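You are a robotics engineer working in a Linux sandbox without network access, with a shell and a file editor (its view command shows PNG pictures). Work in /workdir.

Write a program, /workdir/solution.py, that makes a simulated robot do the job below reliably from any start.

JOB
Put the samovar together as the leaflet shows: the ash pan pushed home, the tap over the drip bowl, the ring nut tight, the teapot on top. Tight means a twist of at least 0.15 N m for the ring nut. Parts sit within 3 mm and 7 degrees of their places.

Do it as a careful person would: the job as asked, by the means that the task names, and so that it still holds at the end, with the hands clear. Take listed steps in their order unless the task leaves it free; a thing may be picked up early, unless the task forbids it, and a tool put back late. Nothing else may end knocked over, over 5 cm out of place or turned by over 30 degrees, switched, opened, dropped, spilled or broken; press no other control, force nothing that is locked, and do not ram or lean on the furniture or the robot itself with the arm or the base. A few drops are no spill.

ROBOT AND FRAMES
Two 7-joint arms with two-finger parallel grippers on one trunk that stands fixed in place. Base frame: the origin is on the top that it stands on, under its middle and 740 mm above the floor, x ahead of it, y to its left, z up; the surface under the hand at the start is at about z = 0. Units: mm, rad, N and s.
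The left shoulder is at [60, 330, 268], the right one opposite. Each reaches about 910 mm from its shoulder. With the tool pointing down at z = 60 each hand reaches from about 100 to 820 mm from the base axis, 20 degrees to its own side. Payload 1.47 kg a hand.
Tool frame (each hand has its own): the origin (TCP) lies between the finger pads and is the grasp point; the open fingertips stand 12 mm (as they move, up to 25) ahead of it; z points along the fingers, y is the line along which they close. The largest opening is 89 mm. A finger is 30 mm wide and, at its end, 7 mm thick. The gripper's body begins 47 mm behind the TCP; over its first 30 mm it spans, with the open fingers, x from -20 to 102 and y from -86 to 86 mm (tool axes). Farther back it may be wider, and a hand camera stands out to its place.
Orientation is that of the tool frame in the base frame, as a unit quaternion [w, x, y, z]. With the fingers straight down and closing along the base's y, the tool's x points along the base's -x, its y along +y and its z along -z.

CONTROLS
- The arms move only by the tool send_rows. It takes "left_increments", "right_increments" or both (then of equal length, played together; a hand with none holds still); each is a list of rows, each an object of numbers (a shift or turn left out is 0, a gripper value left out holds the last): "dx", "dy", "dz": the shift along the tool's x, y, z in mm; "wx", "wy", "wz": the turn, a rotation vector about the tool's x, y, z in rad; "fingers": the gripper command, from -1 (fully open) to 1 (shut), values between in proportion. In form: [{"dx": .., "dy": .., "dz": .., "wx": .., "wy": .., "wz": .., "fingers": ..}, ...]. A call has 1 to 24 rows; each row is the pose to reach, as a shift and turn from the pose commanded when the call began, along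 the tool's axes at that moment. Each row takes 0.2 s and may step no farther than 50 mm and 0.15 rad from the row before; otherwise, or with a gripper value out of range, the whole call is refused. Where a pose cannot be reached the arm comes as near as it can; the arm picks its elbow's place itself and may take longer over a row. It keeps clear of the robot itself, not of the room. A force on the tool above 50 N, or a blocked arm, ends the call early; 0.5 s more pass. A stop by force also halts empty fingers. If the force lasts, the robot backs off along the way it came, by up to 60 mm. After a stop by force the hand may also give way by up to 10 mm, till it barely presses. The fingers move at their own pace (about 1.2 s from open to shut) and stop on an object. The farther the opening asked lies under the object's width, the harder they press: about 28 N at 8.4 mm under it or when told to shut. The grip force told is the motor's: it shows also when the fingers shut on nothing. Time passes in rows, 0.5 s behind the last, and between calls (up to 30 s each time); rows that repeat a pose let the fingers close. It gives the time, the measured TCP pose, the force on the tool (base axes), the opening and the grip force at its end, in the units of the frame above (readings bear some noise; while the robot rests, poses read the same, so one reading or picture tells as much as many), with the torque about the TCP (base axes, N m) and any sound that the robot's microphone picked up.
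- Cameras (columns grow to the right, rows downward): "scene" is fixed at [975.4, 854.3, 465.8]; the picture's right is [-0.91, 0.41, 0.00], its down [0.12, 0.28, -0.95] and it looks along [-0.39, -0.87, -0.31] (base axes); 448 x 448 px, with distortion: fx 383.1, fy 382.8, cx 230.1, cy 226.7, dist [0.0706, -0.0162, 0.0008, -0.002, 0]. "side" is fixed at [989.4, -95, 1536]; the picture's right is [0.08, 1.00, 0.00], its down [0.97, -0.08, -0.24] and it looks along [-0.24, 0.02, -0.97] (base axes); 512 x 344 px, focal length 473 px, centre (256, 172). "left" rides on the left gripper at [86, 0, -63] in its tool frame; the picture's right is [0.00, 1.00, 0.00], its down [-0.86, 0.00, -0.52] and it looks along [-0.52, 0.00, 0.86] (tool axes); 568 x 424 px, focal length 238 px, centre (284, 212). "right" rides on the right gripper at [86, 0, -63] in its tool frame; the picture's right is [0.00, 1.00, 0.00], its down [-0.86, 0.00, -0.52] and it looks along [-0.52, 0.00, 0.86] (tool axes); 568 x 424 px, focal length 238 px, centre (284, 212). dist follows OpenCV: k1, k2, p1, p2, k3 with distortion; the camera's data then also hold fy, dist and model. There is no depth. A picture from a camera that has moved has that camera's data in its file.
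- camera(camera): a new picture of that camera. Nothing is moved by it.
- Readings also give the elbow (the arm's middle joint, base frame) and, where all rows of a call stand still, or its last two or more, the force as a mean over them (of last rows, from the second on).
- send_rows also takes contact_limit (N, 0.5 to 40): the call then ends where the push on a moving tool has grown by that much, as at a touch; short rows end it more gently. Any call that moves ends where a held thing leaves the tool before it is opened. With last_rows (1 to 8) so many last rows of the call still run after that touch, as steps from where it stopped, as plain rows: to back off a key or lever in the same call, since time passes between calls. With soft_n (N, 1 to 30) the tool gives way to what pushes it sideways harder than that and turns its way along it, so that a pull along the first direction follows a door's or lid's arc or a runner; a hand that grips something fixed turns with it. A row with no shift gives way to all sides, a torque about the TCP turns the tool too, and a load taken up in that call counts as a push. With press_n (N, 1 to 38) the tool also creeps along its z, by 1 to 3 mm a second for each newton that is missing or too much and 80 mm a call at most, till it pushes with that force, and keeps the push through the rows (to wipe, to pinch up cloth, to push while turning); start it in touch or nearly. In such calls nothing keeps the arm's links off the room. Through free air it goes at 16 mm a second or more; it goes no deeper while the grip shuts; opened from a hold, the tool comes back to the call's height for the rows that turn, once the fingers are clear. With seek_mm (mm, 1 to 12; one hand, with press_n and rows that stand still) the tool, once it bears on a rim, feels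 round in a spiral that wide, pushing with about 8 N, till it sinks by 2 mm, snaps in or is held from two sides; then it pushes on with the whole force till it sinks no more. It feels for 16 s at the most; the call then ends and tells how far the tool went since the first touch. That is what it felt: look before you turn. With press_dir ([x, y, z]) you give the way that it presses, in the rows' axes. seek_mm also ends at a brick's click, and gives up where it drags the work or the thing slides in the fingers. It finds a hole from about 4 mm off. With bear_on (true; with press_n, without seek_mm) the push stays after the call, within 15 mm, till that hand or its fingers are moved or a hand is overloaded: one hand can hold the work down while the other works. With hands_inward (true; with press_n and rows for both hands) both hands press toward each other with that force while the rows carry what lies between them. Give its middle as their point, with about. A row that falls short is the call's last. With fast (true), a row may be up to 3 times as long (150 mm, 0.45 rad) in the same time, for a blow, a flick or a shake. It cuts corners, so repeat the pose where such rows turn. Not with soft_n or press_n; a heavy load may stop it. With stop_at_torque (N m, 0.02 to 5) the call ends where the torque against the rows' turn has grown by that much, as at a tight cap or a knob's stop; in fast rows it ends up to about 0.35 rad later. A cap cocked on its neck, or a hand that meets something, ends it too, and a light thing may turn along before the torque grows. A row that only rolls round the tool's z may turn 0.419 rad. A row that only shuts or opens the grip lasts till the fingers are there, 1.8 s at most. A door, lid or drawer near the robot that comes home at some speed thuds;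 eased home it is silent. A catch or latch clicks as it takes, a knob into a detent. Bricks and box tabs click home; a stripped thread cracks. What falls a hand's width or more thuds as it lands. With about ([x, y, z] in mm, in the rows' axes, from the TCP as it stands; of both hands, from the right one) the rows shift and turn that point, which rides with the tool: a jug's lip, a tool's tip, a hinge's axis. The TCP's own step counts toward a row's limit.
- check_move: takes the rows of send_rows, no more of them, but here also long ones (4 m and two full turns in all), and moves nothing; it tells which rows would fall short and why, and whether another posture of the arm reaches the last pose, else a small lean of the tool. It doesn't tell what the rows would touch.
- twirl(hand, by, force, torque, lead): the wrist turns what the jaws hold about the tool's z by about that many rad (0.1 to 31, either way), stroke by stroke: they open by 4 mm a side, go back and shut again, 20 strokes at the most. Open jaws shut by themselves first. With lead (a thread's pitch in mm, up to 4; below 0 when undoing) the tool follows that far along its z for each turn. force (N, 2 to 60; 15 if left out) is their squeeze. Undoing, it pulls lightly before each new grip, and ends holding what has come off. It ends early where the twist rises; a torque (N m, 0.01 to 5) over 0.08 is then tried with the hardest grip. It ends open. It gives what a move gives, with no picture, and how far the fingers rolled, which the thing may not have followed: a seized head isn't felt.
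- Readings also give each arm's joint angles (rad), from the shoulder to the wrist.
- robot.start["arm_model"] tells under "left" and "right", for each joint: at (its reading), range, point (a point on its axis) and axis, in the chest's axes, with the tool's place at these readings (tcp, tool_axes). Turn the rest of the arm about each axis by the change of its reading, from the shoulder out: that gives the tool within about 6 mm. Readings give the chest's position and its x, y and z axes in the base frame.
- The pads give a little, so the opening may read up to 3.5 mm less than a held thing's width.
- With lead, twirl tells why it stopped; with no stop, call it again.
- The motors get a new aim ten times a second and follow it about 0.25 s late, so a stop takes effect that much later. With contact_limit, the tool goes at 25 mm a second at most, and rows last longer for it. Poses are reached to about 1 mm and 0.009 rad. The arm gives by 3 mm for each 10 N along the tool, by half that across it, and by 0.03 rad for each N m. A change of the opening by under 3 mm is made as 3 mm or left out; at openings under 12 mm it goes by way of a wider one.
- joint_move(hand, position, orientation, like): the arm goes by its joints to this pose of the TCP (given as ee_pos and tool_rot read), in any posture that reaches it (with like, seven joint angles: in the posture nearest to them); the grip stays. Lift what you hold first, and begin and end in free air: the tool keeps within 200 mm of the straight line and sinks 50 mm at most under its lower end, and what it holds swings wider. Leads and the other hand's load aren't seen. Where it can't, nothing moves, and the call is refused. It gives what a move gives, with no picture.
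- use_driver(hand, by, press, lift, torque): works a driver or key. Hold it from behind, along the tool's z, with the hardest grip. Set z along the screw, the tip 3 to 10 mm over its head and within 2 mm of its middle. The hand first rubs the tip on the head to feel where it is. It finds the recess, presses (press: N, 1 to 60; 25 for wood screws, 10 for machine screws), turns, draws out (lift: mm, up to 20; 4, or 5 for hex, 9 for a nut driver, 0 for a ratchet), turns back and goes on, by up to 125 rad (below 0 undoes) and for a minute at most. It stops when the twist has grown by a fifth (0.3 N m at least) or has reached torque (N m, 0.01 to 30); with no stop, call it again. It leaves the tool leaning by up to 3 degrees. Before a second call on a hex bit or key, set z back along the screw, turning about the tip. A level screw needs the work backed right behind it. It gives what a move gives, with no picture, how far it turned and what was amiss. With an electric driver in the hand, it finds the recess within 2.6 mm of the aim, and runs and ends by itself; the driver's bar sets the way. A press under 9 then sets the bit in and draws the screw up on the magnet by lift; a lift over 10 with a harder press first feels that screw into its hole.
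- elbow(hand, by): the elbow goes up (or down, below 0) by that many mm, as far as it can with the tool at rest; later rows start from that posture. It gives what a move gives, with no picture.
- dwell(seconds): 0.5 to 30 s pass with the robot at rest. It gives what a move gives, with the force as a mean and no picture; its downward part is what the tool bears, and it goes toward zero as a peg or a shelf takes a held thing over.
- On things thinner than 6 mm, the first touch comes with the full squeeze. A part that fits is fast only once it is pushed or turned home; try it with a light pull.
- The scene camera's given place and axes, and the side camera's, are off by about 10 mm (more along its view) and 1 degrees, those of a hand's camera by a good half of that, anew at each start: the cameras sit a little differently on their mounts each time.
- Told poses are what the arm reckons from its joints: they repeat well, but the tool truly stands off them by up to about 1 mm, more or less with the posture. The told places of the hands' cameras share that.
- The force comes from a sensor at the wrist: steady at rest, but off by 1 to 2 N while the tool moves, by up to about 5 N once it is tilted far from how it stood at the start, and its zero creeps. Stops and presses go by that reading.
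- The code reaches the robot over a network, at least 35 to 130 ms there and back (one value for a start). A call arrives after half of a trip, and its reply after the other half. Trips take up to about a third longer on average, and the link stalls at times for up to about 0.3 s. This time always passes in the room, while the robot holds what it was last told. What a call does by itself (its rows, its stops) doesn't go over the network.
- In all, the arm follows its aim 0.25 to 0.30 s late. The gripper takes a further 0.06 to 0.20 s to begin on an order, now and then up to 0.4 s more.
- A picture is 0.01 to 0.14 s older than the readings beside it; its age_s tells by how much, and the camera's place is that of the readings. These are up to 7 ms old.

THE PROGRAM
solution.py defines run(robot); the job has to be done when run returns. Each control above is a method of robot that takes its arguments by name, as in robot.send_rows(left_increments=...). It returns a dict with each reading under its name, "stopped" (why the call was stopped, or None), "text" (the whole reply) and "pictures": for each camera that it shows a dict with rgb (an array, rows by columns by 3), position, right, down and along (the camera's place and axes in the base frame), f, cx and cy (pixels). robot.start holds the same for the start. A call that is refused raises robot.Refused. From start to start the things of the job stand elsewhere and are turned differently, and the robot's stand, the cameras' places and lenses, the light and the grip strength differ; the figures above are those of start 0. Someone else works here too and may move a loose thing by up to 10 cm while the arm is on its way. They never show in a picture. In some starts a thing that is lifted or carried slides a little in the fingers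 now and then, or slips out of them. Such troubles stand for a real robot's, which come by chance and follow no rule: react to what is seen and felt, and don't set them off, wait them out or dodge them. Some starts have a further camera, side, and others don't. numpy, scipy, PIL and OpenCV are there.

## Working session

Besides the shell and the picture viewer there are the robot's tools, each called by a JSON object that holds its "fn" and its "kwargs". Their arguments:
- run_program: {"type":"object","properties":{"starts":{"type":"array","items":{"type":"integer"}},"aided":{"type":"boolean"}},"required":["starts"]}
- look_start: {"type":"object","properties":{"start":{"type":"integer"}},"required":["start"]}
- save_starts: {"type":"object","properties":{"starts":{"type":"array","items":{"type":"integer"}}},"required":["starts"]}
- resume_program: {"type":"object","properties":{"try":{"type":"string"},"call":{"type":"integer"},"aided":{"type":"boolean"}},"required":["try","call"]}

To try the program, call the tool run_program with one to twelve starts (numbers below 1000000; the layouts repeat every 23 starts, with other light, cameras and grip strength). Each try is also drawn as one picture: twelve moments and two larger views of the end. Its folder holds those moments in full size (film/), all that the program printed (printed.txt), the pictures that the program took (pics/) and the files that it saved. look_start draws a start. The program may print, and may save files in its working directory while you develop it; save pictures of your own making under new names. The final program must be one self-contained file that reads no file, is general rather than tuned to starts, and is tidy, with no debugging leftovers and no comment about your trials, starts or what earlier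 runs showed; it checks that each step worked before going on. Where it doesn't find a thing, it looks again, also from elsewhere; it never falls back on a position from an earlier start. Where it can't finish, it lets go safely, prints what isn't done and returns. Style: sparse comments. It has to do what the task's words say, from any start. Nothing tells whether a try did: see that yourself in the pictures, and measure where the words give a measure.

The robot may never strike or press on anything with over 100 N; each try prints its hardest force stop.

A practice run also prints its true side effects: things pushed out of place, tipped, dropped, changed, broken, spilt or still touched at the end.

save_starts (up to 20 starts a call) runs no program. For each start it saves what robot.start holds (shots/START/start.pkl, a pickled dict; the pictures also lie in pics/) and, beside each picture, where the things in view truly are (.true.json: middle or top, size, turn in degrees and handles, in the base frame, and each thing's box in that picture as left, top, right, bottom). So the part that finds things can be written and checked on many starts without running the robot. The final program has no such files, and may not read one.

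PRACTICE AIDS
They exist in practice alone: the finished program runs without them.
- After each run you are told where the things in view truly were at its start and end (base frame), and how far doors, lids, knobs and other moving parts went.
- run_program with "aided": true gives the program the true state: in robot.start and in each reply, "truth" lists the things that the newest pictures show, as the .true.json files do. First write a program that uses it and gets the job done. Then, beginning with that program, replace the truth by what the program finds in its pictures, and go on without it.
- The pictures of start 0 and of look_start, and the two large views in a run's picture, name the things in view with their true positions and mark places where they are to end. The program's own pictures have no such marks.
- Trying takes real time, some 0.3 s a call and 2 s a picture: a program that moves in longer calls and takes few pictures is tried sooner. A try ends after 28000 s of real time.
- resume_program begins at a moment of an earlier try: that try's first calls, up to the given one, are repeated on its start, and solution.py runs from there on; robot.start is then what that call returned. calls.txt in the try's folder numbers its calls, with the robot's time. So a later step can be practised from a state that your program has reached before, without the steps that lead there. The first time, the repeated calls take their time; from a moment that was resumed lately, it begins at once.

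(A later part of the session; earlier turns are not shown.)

```bash
cd /workdir; cat src/e_find.py src/f_plan.py
```

```text
# ---------------------------------------------------------------- searching

DIRECTIONS = 8
GRID = 3.5


class TopView:
    """A view turned to look straight down, as layers of edge directions and colours; rows run along x."""
    half = 230

    def __init__(self, view):
        self.eye, self.focal = view.eye, view.focal
        slope = np.arange(-self.half, self.half + 1) / view.focal
        rays = np.stack([*np.meshgrid(slope, slope, indexing='ij'), np.full((len(slope),) * 2, -1)], -1)
        rgb, shown = sample(view.rgb, view.project(view.eye + 100 * rays)), view.shows(view.eye + 100 * rays)
        self.weight = np.float32(shown * (1 - norm(rays[..., :2], axis=2) / slope[-1]).clip(0, .5))
        tensor, tone = edge_tensor(rgb, np.float32(shown)), tones(rgb)
        self.layers = {name: likeness(tone, name) for name in COLOURS}
        for k in range(DIRECTIONS):
            a = np.pi * k / DIRECTIONS
            edge = edginess(contrast(tensor, np.float32([np.cos(a), -np.sin(a)])))
            self.layers[k] = blur(cv2.dilate(edge, np.ones((3, 3))), .7)
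        self.layers = {key: np.float16((layer - blur(layer, 14) * (.3 if key in COLOURS else .8)) * self.weight)
                       for key, layer in self.layers.items()}

    def read(self, layer, point, xs, ys):
        scale = self.focal / max(self.eye[2] - point[2], 1)
        i, j = (((along + point[k] - self.eye[k]) * scale + self.half + .5).astype(int).clip(0, 2 * self.half)
                for k, along in enumerate((xs, ys)))
        return layer[i][:, j]


def thinned(items, count):
    return np.random.default_rng(0).permutation(len(items))[:count]


def marks(shape, T):
    """Points of the shape seen from above, each with the layer it should show in and its weight."""
    eye = apply(inv(T), apply(T, shape.centre) + 500 * UP)
    p, tangent, weight = shape.outline(eye, max(2, shape.radius / 10))
    tangent = tangent @ T[:3, :3].T
    k = np.round(np.arctan2(tangent[:, 1], tangent[:, 0]) / np.pi * DIRECTIONS).astype(int) % DIRECTIONS
    edges = thinned(p, 60)
    top = np.flatnonzero(shape.facing @ T[2, :3] > .3)
    top = top[~shape.hides(shape.skin[top] + .5 * shape.facing[top], eye)]
    top = top[thinned(top, 20)]
    return ([(apply(T, p[i]), k[i], weight[i] / weight[edges].sum()) for i in edges]
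            + [(apply(T, shape.skin[i]), shape.material[i], .4 / len(top)) for i in top])


def scan(shape, stances, tops, area):
    """Slide each stance over the area (x from, x to, y from, y to); yields the poses that stand out, best first."""
    xs, ys = np.arange(*area[:2], GRID), np.arange(*area[2:], GRID)
    best, which = np.zeros((len(xs), len(ys))), np.zeros((len(xs), len(ys)), int)
    for n, T in enumerate(stances):
        score, seen, spots = 0 * best, 0 * best + .4, marks(shape, T)
        for top in tops:
            near = tuple(slice(*np.searchsorted(along, top.eye[k] + np.array([-1, 1]) * (top.eye[2] + shape.radius)))
                         for k, along in enumerate((xs, ys)))
            x, y = xs[near[0]], ys[near[1]]
            score[near] += sum(np.float32(w) * top.read(top.layers[key], p, x, y) for p, key, w in spots)
            seen[near] += np.mean([top.read(top.weight, p, x, y) for p, *_ in spots[::8]], 0)
        which[score / seen > best] = n
        best = np.maximum(best, score / seen)
    while best.max() > 0:
        i, j = np.unravel_index(best.argmax(), best.shape)
        yield best[i, j], shifted(stances[which[i, j]], [xs[i], ys[j], 0])
        best[np.hypot(xs[:, None] - xs[i], ys - ys[j]) < 8 + shape.radius / 4] = 0


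def resting(shape, R, floor):
    """The shape turned by R, with its middle over the origin and its lowest point on the floor."""
    return frame([*-(R @ shape.centre)[:2], floor - (shape.skin @ R[2]).min()], R)


def stances(part, fallen=False):
    """Ways in which a part may stand on the board or lean over its edge; or else lie."""
    yaws = [about_z(a) for a in np.arange(0, 2 * np.pi / part.turns, np.pi / 12)]
    if fallen:
        rolls = yaws[::3]
        ways = [about_z(a) @ about_y(np.pi / 2) @ R for a in np.arange(16) * np.pi / 8 for R in rolls]
        return [resting(part.shape, R, 12) for R in ways + [about_y(np.pi) @ R for R in yaws]]
    leans = [turn(ring_points(.45, 0, k * np.pi / 2)) for k in range(4 * (part.turns == ROUND))]
    return [resting(part.shape, R, 12) for R in yaws] + [resting(part.shape, R, 0) for R in leans]


def overlaps(part, T, other):
    """Whether the part at T would be in, over or under the other thing."""
    p = apply(inv(other.pose) @ T, part.balls[:, :3])
    eyes = apply(inv(other.pose), apply(T, part.shape.centre) + [2000 * UP, -2000 * UP])
    return np.mean(other.shape.hides(p, eyes[0]) | other.shape.hides(p, eyes[1])) > .3


def nearest_views(views, p, count):
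    seeing = [view for view in views if view.shows(p + 15 * np.r_[np.eye(3), -np.eye(3)]).all()]
    return sorted(seeing, key=lambda view: norm((view.eye - p) * [1, 1, .5]))[:count]


def colour_match(shape, T, views):
    found = [0]
    for view in views:
        eye = apply(inv(T), view.eye)
        k = np.flatnonzero((unit(eye - shape.skin) * shape.facing).sum(1) > .4)
        k = k[thinned(k, 150)]
        k = k[~shape.hides(shape.skin[k] + .5 * shape.facing[k], eye) & view.shows(apply(T, shape.skin[k]))]
        tone = tones(sample(view.rgb, view.project(apply(T, shape.skin[k])))) if len(k) else []
        found += [likeness(t, material) for t, material in zip(tone, shape.material[k])]
    return np.mean(found)


# ---------------------------------------------------------------- planning

ROOMY = 20.
BACK = 70
HOVER = 22


def carried(T, balls):
    return np.einsum('nab,kb->nka', T[:, :3, :3], balls[:, :3]) + T[:, None, :3, 3]


def backed(T, distance):
    return shifted(T, -distance * T[..., :3, 2])


def raised(T, height):
    return shifted(T, height * UP)


def strain(q):
    """How near postures come to stretched, singular or limited ones."""
    return (6 * (1 - q[..., 3]).clip(0) + .25 * abs(q[..., 4]) + 5 * (.4 - abs(q[..., 5])).clip(0)
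            + .05 * abs(q[..., 6]) + (abs(q[..., 6]) - 2.5).clip(0))


class Planner:
    """Chooses grips, viewpoints and paths that keep clear of everything whose pose is known."""

    def __init__(self, hands, things):
        self.hands, self.things, self.ignored = hands, things, []

    def known(self, *but):
        return [t for t in self.things if t.pose is not None and t not in (*but, *self.ignored)]

    def room(self, hand, q, width, things, target=None, load=None):
        """For each posture its spare room to each thing, to the table and to the other arm."""
        T, grip = hand.arm.pose(q), gripper_balls(width)
        p = np.concatenate([hand.arm.balls(q), carried(T, grip)], 1)
        r = np.r_[hand.arm.radii, grip[:, 3]]
        other = self.hands[hand is self.hands[0]]
        p2 = np.r_[other.arm.balls(other.q)[0], apply(other.pose, [(20, 0, -70), (0, 0, -20)])]
        gaps = [(norm(p[:, r > 15, None] - p2, axis=3) - r[r > 15, None] - np.r_[other.arm.radii, 95, 65])
                .min((1, 2)) - 20, (p[..., 2] - r - np.where(r > 15, 24, 0)).min(1)]
        if load:
            p, r = np.concatenate([p, carried(T @ hand.held, load.balls)], 1), np.r_[r, load.balls[:, 3]]
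        for thing in things:
            local, far = apply(inv(thing.pose), p), ROOMY + thing.margin
            near, gap = within(local, thing.shape.bounds, r + far), np.full(p.shape[:2], far)
            if near.any():
                radii = np.broadcast_to(r, near.shape)[near]
                gap[near] = thing.shape.distance(local[near], radii + far) - radii
            gaps.append(gap.min(1) - (-1 if thing is target else thing.margin))
        return np.array(gaps).T.clip(None, ROOMY)

    def rate(self, hand, legs, target=None):
        """Costs of alternative ways through legs of (poses, width, things); also the postures at the first leg."""
        first, ok = hand.arm.solve(legs[0][0])
        live = np.flatnonzero(ok)
        q, worst = first[live], np.zeros(len(live))
        for T, width, things in legs:
            if len(live):
                step, ok = hand.arm.solve(T[live], q)
                gaps = self.room(hand, step, width, things, target)
                ok &= (abs(step - q).max(1) < 1.2) & (gaps.min(1) > 0)
                worst = np.maximum(worst, strain(step) + (6 / (gaps.clip(0) + 3) - 6 / (ROOMY + 3)).sum(1))
                live, q, worst = live[ok], step[ok], worst[ok]
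        cost = np.full(len(first), np.inf)
        cost[live] = worst
        return cost, first

    def rate_takes(self, hand, part, T):
        legs = [(backed(T, d), part.opening, self.known()) for d in (0, 15, 32, 50, BACK)]
        return self.rate(hand, legs + [(raised(T, z), part.width, self.known(part)) for z in (25, 60)], part)[0]

    def rate_puts(self, hand, part, T, entry):
        things = self.known(part)
        legs = [(backed(T, d), part.width + 10, things) for d in (0, 20, 45, BACK)]
        legs += [(shifted(T, t * entry), part.width, things) for t in np.arange(1, 0, -25 / (norm(entry) + 1))[::-1]]
        return self.rate(hand, legs + [(raised(shifted(T, entry), HOVER), part.width, things)])[0]

    def takes(self, hand, part):
        """Tool poses (turn, grip) that take the part where it lies, and their costs."""
        turned = np.concatenate([part.twins(part.pose @ upright((0, 0, 0), a)) for a in part.play])
        T = turned[:, None] @ part.grips
        cost = self.rate_takes(hand, part, T.reshape(-1, 4, 4)).reshape(T.shape[:2])
        return T, cost + part.awkward + 8 * abs(part.play).repeat(part.turns)[:, None]

    def puts(self, hand, part, place, entry, grips):
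        """The part's poses at `place` (twin), and the costs (twin, grip) of putting it there."""
        twins = part.twins(place)
        T = twins[:, None] @ grips
        return twins, self.rate_puts(hand, part, T.reshape(-1, 4, 4), entry).reshape(T.shape[:2])

    def can_take(self, part):
        return any(np.isfinite(self.takes(hand, part)[1]).any() for hand in self.hands)

    def can_put(self, part):
        return any(np.isfinite(self.puts(hand, part, *part.lead_in(), part.grips)[1]).any() for hand in self.hands)

    def transfer(self, part, place, entry, takes=None):
        """The best (hand, tool pose, grip) that takes the part so that it can be put at `place`, or None."""
        best, least = None, np.inf
        for hand, (T, cost) in zip(self.hands, takes or [self.takes(hand, part) for hand in self.hands]):
            usable = np.isfinite(cost).any(0)
            if usable.any():
                cost = cost[:, usable] + self.puts(hand, part, place, entry, part.grips[usable])[1].min(0)
                if cost.min() < least:
                    i, j = np.unravel_index(cost.argmin(), cost.shape)
                    best, least = (hand, T[:, usable][i, j], part.grips[usable][j]), cost.min()
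        return best

    def without(self, things, test):
        self.ignored = things
        passed, self.ignored = test(), []
        return passed

    def blockers(self, test, suspects):
        """The fewest and smallest suspects that have to go for the test to pass; none if that isn't enough."""
        if not self.without(suspects, test):
            return []
        for part in sorted(suspects, key=lambda part: -part.shape.radius):
            rest = [p for p in suspects if p is not part]
            if self.without(rest, test):
                suspects = rest
        return suspects

    def free_spots(self, part, board, shunned):
        """Level poses on the board where the part would stand free, the likeliest first."""
        cell, corner = 4, board.shape.bounds[0, :2] - 120
        size = (-2 * corner / cell).astype(int)

        def cells(p):
            return tuple(np.moveaxis(((p[..., :2] - corner) / cell).astype(int).clip(0, size - 1), -1, 0))

        back, free = inv(board.pose), np.ones(size, np.uint8)
        for thing in self.known(part, board):
            cv2.fillConvexPoly(free, cv2.convexHull(np.int32(cells(apply(back @ thing.pose, thing.shape.skin))).T
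                                                    [:, ::-1].copy()), 0)
        space = cell * cv2.distanceTransform(free, cv2.DIST_L2, 5)
        (x, y, top), yaws = board.shape.bounds[1] - 3, np.arange(0, 360, 30 if part.turns < ROUND else 360)
        T = np.array([upright((a, b, top), rad(yaw)) for a in np.arange(-x, x, 20) for b in np.arange(-y, y, 20)
                      for yaw in yaws])
        foot = carried(T, part.balls[part.balls[:, 2] < 5])
        T = T[(abs(foot[..., :2]) < [x - 8, y - 8]).all((1, 2))]
        gap = space[cells(carried(T, part.balls))].min(1)
        T, gap = board.pose @ T[gap > 12], gap[gap > 12]
        p = T[:, :2, 3]
        cost = (150 / gap.clip(0, 50) + (200 - norm(p - shunned[:2], axis=1)).clip(0) / 25
                + (norm(p, axis=1) - 620).clip(0) / 40 + norm(p - part.pose[:2, 3], axis=1) / 200)
        while len(T):
            spot = T[cost.argmin()]
            yield spot
            unlike = (norm(T[:, :2, 3] - spot[:2, 3], axis=1) > 50) | (T[:, :2, 0] @ spot[:2, 0] < .8)
            T, cost = T[unlike], cost[unlike]

    def viewpoint(self, hand, target, distance, part=None, besides=()):
        """The cheapest (cost, posture) for a picture of the target from a direction unlike `besides`."""
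        R = np.array([hand_axes(rad(h), rad(p)) for h in range(0, 360, 30) for p in (-12, 3, 18, 45, 60, 72)])
        sight = R @ unit(MOUNT[:3, :3] @ [0, -.15, 1])
        eye = target - distance * sight
        T = np.array([frame(e - r @ MOUNT[:3, 3], r) for e, r in zip(eye, R)])
        q, ok = hand.arm.solve(T)
        cost = strain(q) + .4 * abs(q - hand.q).max(1) + 6 * (sight[:, 2] + .85).clip(0)
        for other in besides:
            cost += 30 * (sight @ unit(target - other) - .78).clip(0)
        for thing in self.known(part):
            back = inv(thing.pose)
            for k in np.flatnonzero(ok):
                spots = target + 20 * ring_points(1, 0, np.arange(5) * 1.26) - 25 * sight[k]
                cost[k] += 5 * thing.shape.hides(apply(back, spots), apply(back, eye[k])).mean()
        ok[ok] = self.room(hand, q[ok], hand.width, self.known()).min(1) > 16
        cost[~ok] = np.inf
        return cost.min(), q[cost.argmin()]

    def route(self, hand, goal):
        """Postures that lead to the goal by straight moves of the joints, or None."""
        things, load = self.known(hand.load), hand.load
        ends = hand.arm.pose([hand.q, goal])
        stops, seeds = [], []
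        for T, q in zip(ends, (hand.q, goal)):
            inward = unit((hand.arm.shoulder - T[:3, 3]) * [1, 1, 0])
            for lift, pull in product((70, 150, 250, 360), (0, 90, 200)):
                stops.append(shifted(T, lift * UP + pull * inward))
                seeds.append(q)
        q, ok = hand.arm.solve(stops, np.array(seeds))
        nodes = np.r_[[hand.q, goal], q[ok & (np.array(stops)[:, 2, 3] < 700)]]
        spare = self.room(hand, nodes, hand.width, things, load=load).min(1)
        cost = 1 + abs(nodes[:, None] - nodes).max(2) + .1 * norm(nodes[:, None] - nodes, axis=2)
        blocked = np.r_[False, False, spare[2:] < 15]
        cost[blocked], cost[:, blocked] = np.inf, np.inf
        while True:
            length, before = dijkstra(cost, indices=1, return_predecessors=True)
            if not np.isfinite(length[0]):
                return None
            path = [0]
            while path[-1] != 1:
                path.append(before[path[-1]])
            for a, b in zip(path, path[1:]):
                if not self.passable(hand, nodes[a], nodes[b], spare[[a, b]], things):
                    cost[a, b] = cost[b, a] = np.inf
                    break
            else:
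                return nodes[path[1:]]

    def passable(self, hand, a, b, spare, things):
        t = np.linspace(0, 1, int(25 * abs(b - a).sum() ** .7) + 6)[:, None]
        q = a + t * (b - a)
        T = hand.arm.pose(q)
        p = T[:, :3, 3]
        stray = norm(p - p[0] - t * (p[-1] - p[0]), axis=1).max()
        if stray > 170 or p[:, 2].min() < min(p[[0, -1], 2]) - 35 or p[:, 0].min() < min(230, *p[[0, -1], 0]) - 1:
            return False
        if hand.load:
            lean = np.arccos((T @ hand.held)[:, 2, 2].clip(-1, 1))
            if lean.max() > max(lean[[0, -1]]) + .4:
                return False
        need = np.min([15 + 0 * t[:, 0], spare[0] - 1 + .25 * norm(p - p[0], axis=1),
                       spare[1] - 1 + .25 * norm(p - p[-1], axis=1)], 0)
        return bool((self.room(hand, q, hand.width, things, load=hand.load).min(1) >= need).all())
```

```bash
cd /workdir; cat src/g_hand.py src/h_job.py
```

```text
# ---------------------------------------------------------------- hands

class Setback(Exception):
    """A step didn't work out."""


# edges of one open finger in the tool frame: from, to, samples, dark side
FINGER_EDGES = [((-13.3, -44.35, 3.9), (-13.3, -44.35, -23.2), 14, 1),
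                ((3.1, -44.35, 9.85), (-12.8, -44.35, 9.85), 8, 1),
                ((16.23, -48.8, 9.68), (16.23, -47.2, 9.68), 3, 1),
                ((17.22, -50.89, 8.75), (17.22, -51.1, -4.9), 5, -1),
                ((9.63, -57.62, -9.65), (9.52, -57.81, -26.05), 9, -1),
                ((9.61, -63.87, -35.18), (10.31, -73.06, -45.17), 10, -1)]


def camera_mount(pictures):
    """The hand camera's true pose on the gripper, from pictures of the open fingers."""
    edges = [(np.add(a, t * np.subtract(b, a)) * [1, m, 1], np.subtract(b, a) * [1, m, 1] / 100, dark * m)
             for a, b, count, dark in FINGER_EDGES for m in (1, -1) for t in spread(count, 1)]
    p, tangent, dark = map(np.array, zip(*edges))
    focal, middle = pictures[0]['f'], np.array([pictures[0]['cx'], pictures[0]['cy']]) - .5
    greys = [blur(picture['rgb'].astype(np.float32).mean(2), .6) for picture in pictures]
    shade = blur(np.median(greys, 0), 1.5)

    def mount(x):
        return MOUNT @ frame(x[:3], turn(x[3:6] / 100))

    def project(x, points):
        c = apply(inv(mount(x)), points)
        return c[:, :2] / c[:, 2:] * focal + middle

    def outward(x):
        u = project(x, p)
        return u, across(u, project(x, p + tangent)) * dark[:, None]

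    def stands_out(x):
        u, n = outward(x)
        inner, outer = sample(shade, u - 3 * n), sample(shade, u + 3 * n)
        return np.mean((outer - inner) / (outer + inner + 10) * (outer > 0))

    x = max(np.random.default_rng(0).normal(size=(2000, 7)) * [4.5, 4.5, 5.5, .3, .3, .3, 0], key=stands_out)
    for reach in (10, 6, 4, 2.5, 2):
        u, n = outward(x)
        offset, i, seen = np.arange(-reach - 1, reach + 1.1, .5), np.arange(len(u)), []
        for grey in greys:
            profile = sample(grey, u[:, None] + offset[:, None] * n[:, None])
            rise = profile[:, 2:] - profile[:, :-2]
            k = (rise * np.exp(-(profile[:, :-2] - 90).clip(0) / 30))[:, 1:-1].argmax(1) + 1
            k = (k + (rise[i, k + 1] > rise[i, k])).clip(1, rise.shape[1] - 2)
            a, b, c = rise[i, k - 1], rise[i, k], rise[i, k + 1]
            peak = offset[k + 1] + .25 * ((c - a) / np.maximum(2 * b - a - c, 1e-3)).clip(-2, 2)
            sure = (b > 8) & (b >= a) & (b >= c) & (u[:, 1] < len(grey) - 4)
            seen.append((p[sure], (u + n * peak[:, None])[sure], n[sure]))
        points, pixels, normals = map(np.concatenate, zip(*seen))
        x = least_squares(lambda x: np.r_[((project(x, points) - pixels) * normals).sum(1) + x[6],
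                                          x * [.05, .05, .05, .5, .5, .5, 3]],
                          x, loss='soft_l1' if reach > 3 else 'cauchy', f_scale=reach / 8).x
    return mount(x)


def tool_pose(picture):
    u, _, v = np.linalg.svd(np.transpose([picture['right'], picture['down'], picture['along']]))
    return frame(picture['position'], u @ v) @ inv(MOUNT)


class Hand:
    """One arm with its gripper and camera. `load` is the part it holds, `held` that part's pose in the tool."""

    def __init__(self, robot, name):
        self.robot, self.name = robot, name
        chest = frame(robot.start['chest position'], np.transpose(robot.start['chest axes']))
        self.arm = Arm(robot.start['arm_model'][name], chest)
        self.mount, self.load, self.held, self.hold = MOUNT, None, None, 0
        self.read(robot.start)
        self.aim = self.pose[:3, :3]

    def read(self, reply):
        w, x, y, z = reply[self.name + '_tool_rot']
        self.pose = frame(reply[self.name + '_ee_pos'], Rotation.from_quat([x, y, z, w]).as_matrix())
        self.q, self.force = np.array(reply[self.name + '_joint angles']), np.array(reply[self.name + '_force'])
        self.width = min(max(reply[self.name + '_width'], 0), WIDEST)
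        return reply

    def rows(self, rows, **options):
        return self.read(self.robot.send_rows(**{self.name + '_increments': rows}, **options))

    def move(self, T, pace=20, **options):
        """Go straight to the pose; tells whether it got there unstopped."""
        shift = self.aim.T @ (T[:3, 3] - self.pose[:3, 3])
        twist = self.aim.T @ turn_of(T[:3, :3] @ self.pose[:3, :3].T)
        count = int(min(max(norm(shift) / pace, norm(twist) / .08), 22)) + 1
        keys = 'dx', 'dy', 'dz', 'wx', 'wy', 'wz'
        rows = [dict(zip(keys, (np.r_[shift, twist] * (k + 1) / count).tolist())) for k in range(count)]
        stopped = self.rows(rows + rows[-1:], **options)['stopped']
        self.aim = self.aim @ turn(twist)
        if norm(turn_of(self.aim.T @ self.pose[:3, :3])) > .03:
            self.aim = self.pose[:3, :3]
        return not stopped

    def jump(self, q):
        """Go to the posture by a straight move of the joints; tells whether it got there unstopped."""
        T = self.arm.pose(q)[0]
        x, y, z, w = Rotation.from_matrix(T[:3, :3]).as_quat().tolist()
        try:
            reply = self.read(self.robot.joint_move(hand=self.name, position=T[:3, 3].tolist(),
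                                                    orientation=[w, x, y, z], like=q.tolist()))
        except self.robot.Refused:
            steps = np.linspace(self.q, q, int(4 * abs(q - self.q).max()) + 3)[1:]
            return all(self.move(step, 35) for step in self.arm.pose(steps))
        self.aim = self.pose[:3, :3] if reply['stopped'] else T[:3, :3]
        return not reply['stopped']

    def grip(self, width):
        self.rows([{'fingers': float(np.clip(1 - 2 * width / WIDEST, -1, 1))}] * 2)

    def picture(self):
        picture = self.robot.camera(camera=self.name)['pictures'][self.name]
        self.pose = tool_pose(picture)
        return picture

    def view(self, picture):
        pose = tool_pose(picture)
        return View(picture, pose @ self.mount, [apply(pose, c) for c in gripper_corners(self.width)])

    def look(self):
        return self.view(self.picture())


# ---------------------------------------------------------------- the job

FREE = 10, 10, 10, .3, .3, .3
LEVEL = 5, 5, .7, .003, .003, .1
FINE = 1.3, .8
GOOD = .3
# camera place (y toward the hand's own side), heading and pitch
OVERVIEW = [((440, 130, 470), 180, 25), ((440, 420, 500), -150, 35), ((600, 490, 420), -70, 25),
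            ((700, 320, 400), 0, 14), ((700, 90, 400), 0, 14), ((540, 260, 420), 0, 27)]
NUDGES = [0 * UP] * 2 + [ring_points(r, 0, 2.4 * k) for k, r in enumerate(np.linspace(1.2, 4, 12))]


class Job:
    def __init__(self, robot):
        self.robot = robot
        self.hands = [Hand(robot, name) for name in HANDS]
        self.base, self.parts = make_parts()
        self.board, self.leaflet, self.stand = make_fixtures()
        self.unseen = Part('unseen', Shape(200, air=[box(170, 850, -700, 700, 0, 275)]), margin=0)
        self.plan = Planner(self.hands, [self.unseen, self.board, self.leaflet, self.stand, self.base] + self.parts)

    # moving

    def go(self, hand, q):
        path = self.plan.route(hand, q)
        if path is None:
            raise Setback('no clear way for the arm')
        for stop in path:
            arrived = hand.jump(stop)
            self.check_grip(hand)
            if not arrived:
                raise Setback('the arm was stopped on its way')

    def go_to(self, hand, T):
        q, ok = hand.arm.solve(T)
        if not ok[0]:
            raise Setback('out of reach')
        self.go(hand, q[0])

    def rest(self, hand):
        return frame(hand.arm.shoulder + [250, np.copysign(130, hand.arm.shoulder[1]), 250], hand_axes(0, 0))

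    def park(self, hand):
        if norm(hand.pose[:3, 3] - self.rest(hand)[:3, 3]) > 20:
            self.go_to(hand, self.rest(hand))

    def use(self, hand):
        self.park(self.hands[hand is self.hands[0]])
        return hand

    @contextmanager
    def as_if_parked(self):
        actual = [(hand.q, hand.pose) for hand in self.hands]
        for hand in self.hands:
            hand.pose = self.rest(hand)
            hand.q = hand.arm.solve(hand.pose)[0][0]
        try:
            yield
        finally:
            for hand, state in zip(self.hands, actual):
                hand.q, hand.pose = state

    # seeing

    def overview(self):
        """Pictures of the whole table from high up; they also tell how the cameras sit."""
        self.unseen.pose, views = np.eye(4), []
        for hand in self.hands:
            side, pictures = np.sign(hand.arm.shoulder[1]), [hand.picture()]
            for (x, y, z), heading, pitch in OVERVIEW:
                R = hand_axes(side * rad(heading), rad(pitch))
                self.go_to(hand, frame([x, side * y, z] - R @ MOUNT[:3, 3], R))
                pictures.append(hand.picture())
            hand.mount = camera_mount(pictures)
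            views += [hand.view(picture) for picture in pictures]
            self.park(hand)
        self.unseen.pose = None
        return views

    def assembly(self):
        return [self.base] + [part for part in self.parts if part.placed]

    def refit(self, part, views, give=FREE, start=None, **options):
        start = part.pose if start is None else start
        M, match = fit([(part.shape, start)], views, bodies(self.plan.known(part, self.board)), give, **options)
        return M @ start, match

    def views_of(self, part, hand, count=2):
        views = []
        target = apply(part.pose, part.sight)
        for _ in range(count):
            for distance in 130 + 1.3 * part.shape.radius + np.array([0, 60, 130]):
                cost, q = self.plan.viewpoint(hand, target, distance, part, [v.eye for v in views])
                if cost < 8:
                    break
            if np.isfinite(cost):
                self.go(hand, q)
                views.append(hand.look())
        return views

    def settle(self, part, views):
        """Fit a loose part, and stand it level where it nearly is."""
        T, match = self.refit(part, views)
        floor = 12 * (T[2, 3] > 6)
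        if tilt_of(T) < .07 and abs(T[2, 3] - floor) < 3:
            T, match = self.refit(part, views, LEVEL, upright([*T[:2, 3], floor], yaw_of(T)), blurs=FINE)
        return T, match

    def inspect(self, part, hand):
        views = self.views_of(part, hand)
        T, match = self.settle(part, views)
        if match < GOOD:
            self.search(part)
            raise Setback(f'the {part.name} is not where it was')
        part.pose = T
        return views

    # taking

    def choose(self, part, place, entry):
        with self.as_if_parked():
            choice = self.plan.transfer(part, place, entry)
        if choice is None:
            raise Setback(f'no grip for the {part.name}')
        return choice

    def fetch(self, part, place, entry):
        """Take the part with a grip that suits the place; returns the hand."""
        views = self.inspect(part, self.use(self.choose(part, place, entry)[0]))
        hand, T, grip = self.choose(part, place, entry)
        self.go_to(self.use(hand), backed(T, BACK))
        hand.grip(part.opening)
        view = hand.look()
        pose, match = self.settle(part, views + [view])
        fresh = self.refit(part, [view], (1, 1, 1, .02, .02, .02), pose, blurs=FINE)[1]
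        if min(match, fresh) < GOOD or norm(pose[:3, 3] - part.pose[:3, 3]) > 4:
            raise Setback(f'the {part.name} has moved')
        part.pose, T = pose, pose @ inv(part.pose) @ T
        self.take(part, hand, T, grip)
        return hand

    def take(self, part, hand, T, grip):
        if not (hand.move(backed(T, 35), contact_limit=8) and hand.move(T, 5, contact_limit=6)):
            hand.move(backed(T, BACK))
            raise Setback(f'the fingers met something at the {part.name}')
        hand.grip(part.width - part.squeeze)
        if abs(hand.width - part.width + 1.5) > 3.5:
            hand.grip(part.opening)
            hand.move(backed(T, BACK))
            raise Setback(f'the grip missed the {part.name}')
        hand.load, hand.hold, hand.held = part, hand.width, inv(hand.pose) @ T @ inv(grip)
        hand.held[1, 3] -= (hand.held @ grip)[1, 3]
        hand.move(raised(hand.pose, 15), 5)
        hand.move(raised(hand.pose, 45), 12)
        self.check_load(hand, hand.look())

    def check_grip(self, hand):
        part = hand.load
        if part and hand.width < hand.hold - min(.6 * part.squeeze, 3):
            part.pose, hand.load = hand.pose @ hand.held, None
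            self.search(part)
            raise Setback(f'the {part.name} slipped out')

    def check_load(self, hand, view):
        self.check_grip(hand)
        part = hand.load
        T, match = self.refit(part, [view], (2, 2, 2, .08, .08, .08), hand.pose @ hand.held, blurs=(5, 3, 2, 1.3, .8))
        if match < GOOD:
            raise Setback(f'the {part.name} has shifted in the fingers')
        hand.held, part.pose = inv(hand.pose) @ T, T

    # putting

    def carry(self, hand, place, entry):
        """Bring the load over the start of its way in; returns the pose it is to get."""
        twins, cost = self.plan.puts(hand, hand.load, place, entry, inv(hand.held)[None])
        if not np.isfinite(cost.min()):
            raise Setback(f'the {hand.load.name} cannot be put with this grip')
        goal = twins[cost.argmin()]
        self.go_to(hand, raised(shifted(goal, entry), HOVER) @ inv(hand.held))
        return goal

    def sight_in(self, hand, mouth):
        """Look at the load and at where it goes in; returns the correction to the samovar's pose."""
        view, group = hand.look(), self.assembly()
        self.check_load(hand, view)
        M, match = fit(bodies(group), [view], bodies(self.plan.known(self.board, *group)), (3, 3, .3, .002, .002, .01),
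                       focus=mouth)
        return M if match > GOOD else np.eye(4)

    def insert(self, hand):
        part = hand.load
        place, entry = part.lead_in()
        way, goal = unit(entry), self.carry(hand, place, entry)
        float_by, beyond = (1.5 * UP, 2) if way[2] == 0 else (0 * UP, 0 if part.drop else 3)

        def tool(offset):
            return shifted(M @ goal, offset) @ inv(hand.held)

        M = np.eye(4)
        for height in (HOVER, 8):
            hand.move(tool(entry + height * UP), 8)
            M = self.sight_in(hand, goal[:3, 3] + entry)
        for nudge in NUDGES:
            hand.move(tool(entry + 2 * UP + nudge), 5, contact_limit=5)
            hand.move(tool(float_by + nudge - beyond * way), 10, contact_limit=part.push)
            self.check_grip(hand)
            if ((hand.pose @ hand.held)[:3, 3] - goal[:3, 3]) @ way < part.short:
                return self.let_go(hand)
            hand.move(tool(entry + 5 * UP + nudge), 10)
            M = self.sight_in(hand, goal[:3, 3] + entry)
        raise Setback(f'the {part.name} will not go in')

    def set_down(self, hand, spot):
        goal = self.carry(hand, spot, 0 * UP)
        self.check_load(hand, hand.look())
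        hand.move(raised(goal, 8) @ inv(hand.held), 8, contact_limit=6)
        hand.move(raised(goal, -4) @ inv(hand.held), 4, contact_limit=5)
        self.let_go(hand)

    def let_go(self, hand):
        part = hand.load
        part.pose = hand.pose @ hand.held
        hand.grip(part.width + 10)
        hand.load = None
        hand.move(backed(hand.pose, 25), 8)
        hand.move(backed(hand.pose, BACK - 25))

    def tighten(self, nut, hand):
        T = np.array([nut.pose @ G for G in pinches((0, 0, 6), 12, nut.width, range(0, 360, 30), [0])])
        cost = self.plan.rate_takes(hand, nut, T)
        T = T[cost.argmin()]
        self.go_to(hand, backed(T, BACK))
        hand.grip(nut.width + 10)
        hand.move(T, 8, contact_limit=6)
        for _ in range(4):
            reply = hand.read(self.robot.twirl(hand=hand.name, by=12, force=20, torque=.25, lead=3))
            hand.aim = hand.pose[:3, :3]
            if 'tight' in reply['text'] or 'twist' in reply['text'] or reply['stopped']:
                break
        hand.move(backed(hand.pose, BACK))

    # making way

    def set_aside(self, part, wanted):
        """Move the part to a free spot where the test `wanted` passes."""
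        with self.as_if_parked():
            takes, pose = [self.plan.takes(hand, part) for hand in self.hands], part.pose
            for spot in islice(self.plan.free_spots(part, self.board, self.base.pose[:3, 3]), 80):
                if self.plan.transfer(part, spot, 0 * UP, takes):
                    part.pose = spot
                    suits, part.pose = wanted(), pose
                    if suits:
                        break
            else:
                raise Setback(f'no spot for the {part.name}')
        hand = self.fetch(part, spot, 0 * UP)
        self.set_down(hand, spot)
        self.inspect(part, hand)

    def make_way(self, part):
        """Move one thing that keeps the part from going straight to its place; tells whether there was one."""
        plan, loose = self.plan, [p for p in self.parts if not p.placed and p is not part]
        with self.as_if_parked():
            if plan.transfer(part, *part.lead_in()):
                return False
            test = next((partial(can, part) for can in (plan.can_put, plan.can_take) if not can(part)), None)
            blockers = test and plan.blockers(test, loose)
        if test is None:
            self.set_aside(part, lambda: plan.transfer(part, *part.lead_in()))
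        elif blockers:
            self.set_aside(blockers[0], partial(plan.without, blockers[1:], test))
        elif len(self.assembly()) == 1:
            self.set_aside(self.base, partial(plan.without, loose, lambda: all(map(plan.can_put, self.parts[:2]))))
        else:
            raise Setback(f'the {part.name} is out of reach')
        return True

    def mount(self, part):
        for _ in range(5):
            if not self.make_way(part):
                break
        hand = self.fetch(part, *part.lead_in())
        self.insert(hand)
        part.margin, part.placed = 1, True
        if part.drop:
            part.pose = part.twins(part.home())[0]
        part.pose, match = self.refit(part, self.views_of(part, hand))
        if part.name == 'ring nut':
            self.tighten(part, hand)
            part.pose, match = self.refit(part, self.views_of(part, hand))
```

```bash
cd /workdir; cat devtail.py t1.py t2.py vw.py ja.py lg.sh; cat plan_test.py; ls runs; cat t.py | head -80
```

```text
# ---- development only
import pickle,time,functools,traceback
np.set_printoptions(precision=1,suppress=True,linewidth=200)
TN={'samovar base':('samovar base',(42.2,0,128)),'ash pan':('ash pan',(0,16.7,17)),'drip bowl':('drip bowl',(0,0,16)),'sealing ring':('sealing ring',(0,0,4)),'samovar tank':('samovar tank',(23,0,59)),'tap key':('tap key',(0,0,26)),'tank lid':('tank lid',(0,0,15)),'ring nut':('ring nut',(0,0,9)),'crown':('samovar crown',(0,0,20)),'teapot':('small teapot',(0,0,33)),'infuser':('tea infuser',(0,0,23)),'teapot lid':('teapot lid',(0,0,21.5)),'leaflet':('samovar leaflet',(0,0,132.5))}
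LOGF=open('log.txt','w'); TRUTH={}; FRESH={}; ST=dict(t=0,n=0,pic=0,job=None); T0=time.time()
def log(*a): print(f"{ST['t']:.0f}s#{ST['n']}",*a,file=LOGF,flush=True)
def tpose(name,t,board=None):
    c=np.array(t['centre'],float); d=0
    if board is not None and t['tilt']>2:
        l=apply(inv(board),c); d=(0 if l[0]>0 else np.pi) if abs(l[0])-165>abs(l[1])-430 else np.sign(l[1])*np.pi/2
    R=turn(rad(t['tilt'])*np.array([-np.sin(d),np.cos(d),0]))@about_z(rad(t['yaw']-90))
    return frame(c-R@TN[name][1],R)
class Proxy:
    def __init__(s,r):
        s.r=r; s.start=r.start; s.Refused=r.Refused
        for t in r.start.get('truth') or []: TRUTH[t['name']]=t
    def __getattr__(s,k):
        def f(**kw):
            ST['n']+=1
            try: r=getattr(s.r,k)(**kw)
            except s.Refused as e: log('  REFUSED',k,e,kw if k=='joint_move' else ''); raise
            ST['t']=r.get('time_s',ST['t'])
            if k=='camera':
                FRESH.clear()
                for t in r.get('truth') or []: TRUTH[t['name']]=FRESH[t['name']]=t
                r['pictures'][kw['camera']]['truth']=dict(FRESH)
                return r
            h=kw.get('hand') or ('left' if 'left_increments' in kw else 'right'); rows=kw.get(h+'_increments')
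            if h+'_ee_pos' in r:
                d=np.array([rows[-1].get(a,0) for a in('dx','dy','dz')]) if rows else ''
                x=' qerr %.2f'%abs(np.array(r[h+'_joint angles'])-kw['like']).max() if 'like' in kw else ''
                log('  ',h[0],k[:5],d,{a:b for a,b in kw.items() if a not in('hand','position','orientation','like',h+'_increments')} or '','at',np.array(r[h+'_ee_pos']),'F',np.array(r[h+'_force']),'w',r[h+'_width'],r[h+'_grasp_force'],x,r['stopped'] or '',np.round(r[h+'_joint angles'],2).tolist() if r['stopped'] and k=='joint_move' else '',*[l for l in r['text'].split('\n') if 'sound' in l.lower() or 'heard' in l.lower()])
            if k in('twirl',) or 'seek_mm' in kw: log('    TEXT',r['text'][:700].replace('\n',' | '))
            return r
        return f
_view=Hand.view
def view(s,picture):
    v=_view(s,picture); pose=tool_pose(picture); v.id=ST['pic']; ST['pic']+=1; j=ST['job']
    pickle.dump(dict(picture={k:picture[k] for k in('f','cx','cy')},png=cv2.imencode('.png',picture['rgb'])[1],pose=pose,mount=s.mount,width=s.width,hand=s.name,truth=picture.get('truth'),call=ST['n'],poses={t.name:t.pose for t in j.plan.things},load=s.load and s.load.name,held=s.held),open(f'view{v.id}.pkl','wb'))
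    return v
Hand.view=view
def versus(part,T):
    t=TRUTH.get(TN.get(part.name,[0])[0])
    if not t: return ''
    e=(np.degrees(yaw_of(T))+90-t['yaw']+180/part.turns)%(360/part.turns)-180/part.turns
    return f"err {apply(T,TN[part.name][1])-t['centre']} tilt {np.degrees(tilt_of(T)):.1f}/{t['tilt']}"+(f" yaw {e:.1f}" if part.turns<ROUND else '')+('' if t['name'] in FRESH else ' (old)')
_refit=Job.refit
def refit(s,part,views,*a,**k):
    T,m=_refit(s,part,views,*a,**k); log('   fit',part.name,[v.id for v in views],f'm={m:.2f}',T[:3,3],versus(part,T)); return T,m
Job.refit=refit
_sight=Job.sight_in
def sight_in(s,hand,mouth):
    M=_sight(s,hand,mouth); log('   sight',apply(M,mouth)-mouth,'yaw %.1f'%np.degrees(yaw_of(M)),versus(hand.load.on,M@hand.load.on.pose)); return M
Job.sight_in=sight_in
def traced(cls,name):
    f=getattr(cls,name)
    def g(s,*a,**k):
        log(name,*[x.name for x in a if hasattr(x,'name')],f'(real {time.time()-T0:.0f} cpu {time.process_time():.0f})')
        try: return f(s,*a,**k)
        except Setback as e:
            if not hasattr(e,'told'): e.told=1; log('SETBACK',name,e)
            raise
    setattr(cls,name,g)
for n in 'mount fetch take insert set_down set_aside tighten inspect overview search recover confirm'.split():
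    if hasattr(Job,n): traced(Job,n)
_init=Job.__init__
def init(s,robot): _init(s,robot); ST['job']=s
Job.__init__=init
def report(job):
    b=TRUTH.get('samovar base')
    for p in job.parts if b else []:
        t=TRUTH.get(TN[p.name][0])
        if t: log('REL',p.name,apply(inv(tpose('samovar base',b)),tpose(p.name,t)[:3,3]),'yaw',t['yaw']-b['yaw'],'tilt',t['tilt'])
def search(job,p):
    h=job.hands[int(p.pose[1,3]<0)]
    if not any(x.load for x in job.hands):
        p.pose=upright([*p.pose[:2,3],12],yaw_of(p.pose)); job.views_of(p,job.use(h),1)
    p.pose=tpose(p.name,TRUTH[TN[p.name][0]],job.board.pose); log('TRUTH',p.name,TRUTH[TN[p.name][0]])
Job.search=search
def run(robot):
    robot=Proxy(robot); job=Job(robot)
    views=job.overview()
    for h in job.hands: log('mount',(inv(MOUNT)@h.mount)[:3,3])
    d=TRUTH['turkish delight box']['centre']; job.board.pose=frame([d[0]+294,d[1]-285,0])
    for p in [job.base,job.leaflet]+job.parts: p.pose=tpose(p.name,TRUTH[TN[p.name][0]],job.board.pose)
    for p in job.parts:
        if p.name in('samovar tank','tank lid','ring nut','crown','teapot'): p.short=min(14,p.entry[2]-2)
        for k in range(3):
            try: job.mount(p); break
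            except Setback as e:
                print(p.name,e)
                if p.placed: break
                for h in job.hands:
                    if h.load:
                        try: job.set_down(h,next(job.plan.free_spots(h.load,job.board,job.base.pose[:3,3])))
                        except Setback: job.let_go(h)
            except Exception: log(traceback.format_exc()); print(traceback.format_exc()[-400:]); return
    for h in job.hands: job.park(h)
    report(job)
def run(robot):
    robot=Proxy(robot); job=Job(robot)
    views=job.overview()
    pickle.dump(TRUTH,open('truth.pkl','wb'))
import glob,pickle,sys,json,os,time
for f in sorted(glob.glob('/workdir/src/[a-z]_*.py')): exec(compile(open(f).read(),f,'exec'))
np.set_printoptions(precision=1,suppress=True,linewidth=170)
TN={'samovar base':('samovar base',(42.2,0,128)),'ash pan':('ash pan',(0,16.7,17)),'drip bowl':('drip bowl',(0,0,16)),'sealing ring':('sealing ring',(0,0,4)),'samovar tank':('samovar tank',(23,0,59)),'tap key':('tap key',(0,0,26)),'tank lid':('tank lid',(0,0,15)),'ring nut':('ring nut',(0,0,9)),'crown':('samovar crown',(0,0,20)),'teapot':('small teapot',(0,0,33)),'infuser':('tea infuser',(0,0,23)),'teapot lid':('teapot lid',(0,0,21.5)),'leaflet':('samovar leaflet',(0,0,132.5))}
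def tpose(name,t,board=None):
    c=np.array(t['centre'],float); d=0
    if board is not None and t['tilt']>2:
        l=apply(inv(board),c); d=(0 if l[0]>0 else np.pi) if abs(l[0])-165>abs(l[1])-430 else np.sign(l[1])*np.pi/2
    R=turn(rad(t['tilt'])*np.array([-np.sin(d),np.cos(d),0]))@about_z(rad(t['yaw']-90))
    return frame(c-R@TN[name][1],R)
_b,_p=make_parts(); PARTS={p.name:p for p in [_b,*_p,*make_fixtures()]}
def P(n): return [p for k,p in PARTS.items() if k==n or k.endswith(' '+n) or (n=='cap' and k=='teapot lid')][0]
def lv(run,i):
    d=pickle.load(open(f'/workdir/runs/{run}/view{i}.pkl','rb')); pic=dict(d['picture'],rgb=cv2.imdecode(d['png'],1))
    v=View(pic,d['pose']@d['mount'],[apply(d['pose'],c) for c in gripper_corners(d['width'])]); v.d=d; v.raw=pic['rgb']; v.id=i; return v
def tp(v,n): p=P(n); return tpose(p.name,v.d['truth'][TN[p.name][0]])
def zoom(v,c,span,over=(),size=400,step=2.5,up=True):
    u=v.project(np.array(c,float)); k=size/(span*v.focal/apply(v.back,c)[2])
    d=v.project(np.array(c,float)+UP)-u; a=-np.pi/2-np.arctan2(d[1],d[0]) if up and norm(d)*norm(v.eye-c)/v.focal>.3 else 0
    A=k*np.array([[np.cos(a),-np.sin(a)],[np.sin(a),np.cos(a)]]); M=np.c_[A,size/2-A@u]
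    im=cv2.warpAffine((255*(v.raw/255)**.7).astype(np.uint8),M,(size,size),flags=cv2.INTER_CUBIC)
    for sh,T in over:
        p,t,w=sh.outline(apply(inv(T),v.eye),step)
        for q,b in zip(v.project(apply(T,p))@A.T+M[:,2],w): cv2.circle(im,(int(q[0]+.5),int(q[1]+.5)),1,(0,255,0) if b==1 else (0,255,255),-1)
    cv2.putText(im,str(getattr(v,'id','')),(3,14),0,.5,(255,0,255)); return im
def sheet(ims,cols=4,fn='/workdir/v/a.png'):
    cols=min(cols,len(ims)); ims=ims+[ims[0]*0]*(-len(ims)%cols); cv2.imwrite(fn,np.vstack([np.hstack(ims[i:i+cols]) for i in range(0,len(ims),cols)])[...,::-1])
SURVEYS=['008_start1016','008_start1027','008_start1030']+[os.path.basename(r) for r in sorted(glob.glob('/workdir/runs/009*'))]
def survey(run):
    views=[lv(run,i) for i in range(14)]; T={}
    for v in views: T.update(v.d['truth'] or {})
    for t in T.values(): t.setdefault('tilt',0)
    d=T['turkish delight box']['centre']; board=frame([d[0]+294,d[1]-285,0])
    poses={n:tpose(n,T[k[0]],board) for n,k in TN.items() if k[0] in T}; poses['board']=board
    return views,poses,T
def closeups(name,runs=None,maxd=260,loose=True):
    """(run,i,dist,elev) of logged views that show the part near"""
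    out=[]; p=P(name)
    for r in runs or sorted(glob.glob('/workdir/runs/008*')):
        r=os.path.basename(r)
        for i in range(14,400):
            f=f'/workdir/runs/{r}/view{i}.pkl'
            if not os.path.exists(f): break
            d=pickle.load(open(f,'rb')); t=(d['truth'] or {}).get(TN[p.name][0])
            if not t or t.get('tilt',0)>1 or (loose and t['centre'][2]>75): continue
            C=d['pose']@d['mount']; c=apply(inv(C),t['centre'])
            if norm(c)<maxd and abs(c[0])<.7*c[2] and -.6*c[2]<c[1]<.2*c[2] and d['load']!=p.name: out.append((r,i,round(norm(c)),round(np.degrees(np.arcsin(unit(C[:3,3]-t['centre'])[2])))))
    return out
from vw import *
class R:
    Refused=KeyError
    def __init__(s): s.start=pickle.load(open('shots/0/start.pkl','rb'))
def job_at(run,i):
    v=lv(run,i); j=Job(R())
    for t in j.plan.things: t.pose=v.d['poses'].get(t.name)
    for h in j.hands:
        h.pose=v.d['pose'] if h.name==v.d['hand'] else j.rest(h); h.q=h.arm.solve(h.pose)[0][0]
        if h.name==v.d['hand']:
            hand=h; h.width=v.d['width']; h.held=v.d['held']; h.load=next((t for t in j.plan.things if t.name==v.d['load']),None)
    return j,hand,v
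if __name__=='__main__':
  for i in range(25,45):
    v=lv('008_start1027',i)
    if v.d['call']==119: break
  j,hand,v=job_at('008_start1027',i); print(i,hand.q.round(2).tolist(),hand.pose)
  print([t.name for t in j.plan.known(hand.load)]); print(j.plan.room(hand,hand.q[None],hand.width,j.plan.known(hand.load),load=hand.load))
  for lift in (20,40,70,150,250):
    q,ok=hand.arm.solve(raised(hand.pose,lift),hand.q); print(lift,ok,j.plan.room(hand,q,hand.width,j.plan.known(hand.load),load=hand.load))
#!/bin/bash
# lg.sh run from to : compact log
awk -v a="$2" -v b="$3" '{split($1,x,"#"); n=x[2]+0} n>=a && n<=b' runs/$1/log.txt | grep -v "^[^ ]*    [lr] joint .*qerr [0-9.]* *$" | sed -E "s/ +/ /g; s/\[ /[/g; s/ \]/]/g; s/'contact_limit'/c/; s/send_ //; s/stopped in row ([0-9]+) \([a-z ]+\): (.{25}).*(heard.*)?/STOP\1 \2 \3/; s/\(real.*//; s/samovar //" | cut -c1-${4:-170}
exec(open('offl.py').read().replace("__name__=='__main__'","False"))
class H:
    def __init__(s,name,S):
        s.name=name; s.arm=Arm(S['arm_model'][name],frame(S['chest position'])); s.load=None; s.width=WIDEST
        s.pose=frame(s.arm.shoulder+[250,130*np.sign(s.arm.shoulder[1]),250],hand_axes(0,0)); s.q=s.arm.solve(s.pose)[0][0]
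def setup(s):
    S=pickle.load(open(f'shots/{s}/start.pkl','rb')); T=truths(s)
    base,parts=make_parts(); board,leaflet,stand=make_fixtures()
    d=T['turkish delight box']['centre']; board.pose=frame([d[0]+294,d[1]-285,0])
    for p in [base,leaflet]+parts:
        if TN[p.name][0] in T: p.pose=tpose(p.name,T[TN[p.name][0]],board.pose)
    if tilt_of(leaflet.pose)>.1: leaflet.pose=None
    hands=[H(h,S) for h in HANDS]; return Planner(hands,[board,leaflet,base]+parts),base,parts
def aside(P,p,wanted,base):
    takes=[P.takes(h,p) for h in P.hands]; old=p.pose
    for k,spot in zip(range(60),P.free_spots(p,P.things[0],base.pose[:3,3])):
        if P.transfer(p,spot,0*UP,takes):
            p.pose=spot
            if wanted(): return f'[{p.name[-6:]}->{spot[:2,3].round()},{np.degrees(yaw_of(spot)):.0f} k{k}]'
            p.pose=old
    return None
if __name__=='__main__':
  for s in map(int,sys.argv[1:]):
    P,base,parts=setup(s); out=[]; t0=time.time()
    for p in parts:
        if p.pose is None: out.append('?'); p.pose=p.home(); continue
        for n in range(5):
            r=P.transfer(p,*p.lead_in())
            if r: break
            loose=[q for q in parts if not q.placed and q is not p and q.pose is not None]
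            test=(lambda:P.can_put(p)) if not P.can_put(p) else (lambda:P.can_take(p)) if not P.can_take(p) else None
            if test is None: x=aside(P,p,lambda:P.transfer(p,*p.lead_in()),base)
            else:
                b=P.blockers(test,loose)
                def w(ign,t):
                    P.ignored=ign; r=t(); P.ignored=[]; return r
                if b: x=aside(P,b[0],lambda:w(b[1:],test),base)
                else: x=aside(P,base,lambda:w(loose,lambda:P.can_put(parts[0]) and P.can_put(parts[1])),base) if p is parts[0] else None
            out.append(x or 'STUCK')
            if not x: break
        if r and (p.name in('ash pan','sealing ring','tap key') ):
            G=r[2]; out.append(f"{p.name[-6:]}:{r[0].name[0]}{np.degrees(np.arctan2(G[2,0],-G[2,2])):.0f}")
        if not r: out.append(p.name+' FAIL')
        p.pose=p.home(); p.margin=1; p.placed=True
    print(s,' '.join(out),round(time.time()-t0),flush=True)
003_start0
004_start17
005_start0
005_start12
005_start21
005_start7
006_start13
006_start4
007_start1016
007_start1027
007_start1030
008_start1016
008_start1027
008_start1030
009_start1012
009_start1013
009_start1014
009_start1017
009_start1019
009_start1021
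009_start1023
009_start1026
009_start1031
009_start1033
from vw import *
ims=[]
for run,n,span in(('009_start1013','drip bowl',110),('009_start1019','drip bowl',110),('009_start1013','leaflet',620),('008_start1027','board',1000)):
    views,poses,T=survey(run); tops=[TopView(v) for v in views]; p=PARTS[n]; st=stances(p); b=poses['board'][:3,3]
    if n=='board': st=[upright((0,0,0),rad(a)) for a in(-3,-1.5,0,1.5,3)]
    if n=='leaflet': st=[upright((0,0,0),rad(a)) for a in range(-14,15,2)]
    area=(400,750,-300,300) if n=='board' else (150,400,-600,200) if n=='leaflet' else (b[0]-240,b[0]+220,b[1]-540,b[1]+540)
    c=apply(poses[n],p.shape.centre); C=list(islice(scan(p.shape,st,tops,area),6)); print(n,[(round(s,2),(apply(x,p.shape.centre)-c).round().tolist()) for s,x in C])
    s,x=min(C,key=lambda a:norm(apply(a[1],p.shape.centre)-c))
    vs=nearest_views(views,apply(x,p.shape.centre),4) if p.shape.radius<200 else views
    M,m=fit([(p.shape,x)],vs,[],(8,8,5,.2,.2,.3) if p.shape.radius<200 else (20,20,.5,.002,.002,.1)); y=M@x
    print(m,apply(y,p.shape.centre)-c,np.degrees([tilt_of(x),tilt_of(y),tilt_of(poses[n])]),y[:3,2].round(2).tolist())
    for v in (vs[:2] if p.shape.radius<200 else [views[8],views[9]]): ims.append(zoom(v,c,span,[(p.shape,y)],size=300,step=span/50,up=False))
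sheet(ims,4)
```

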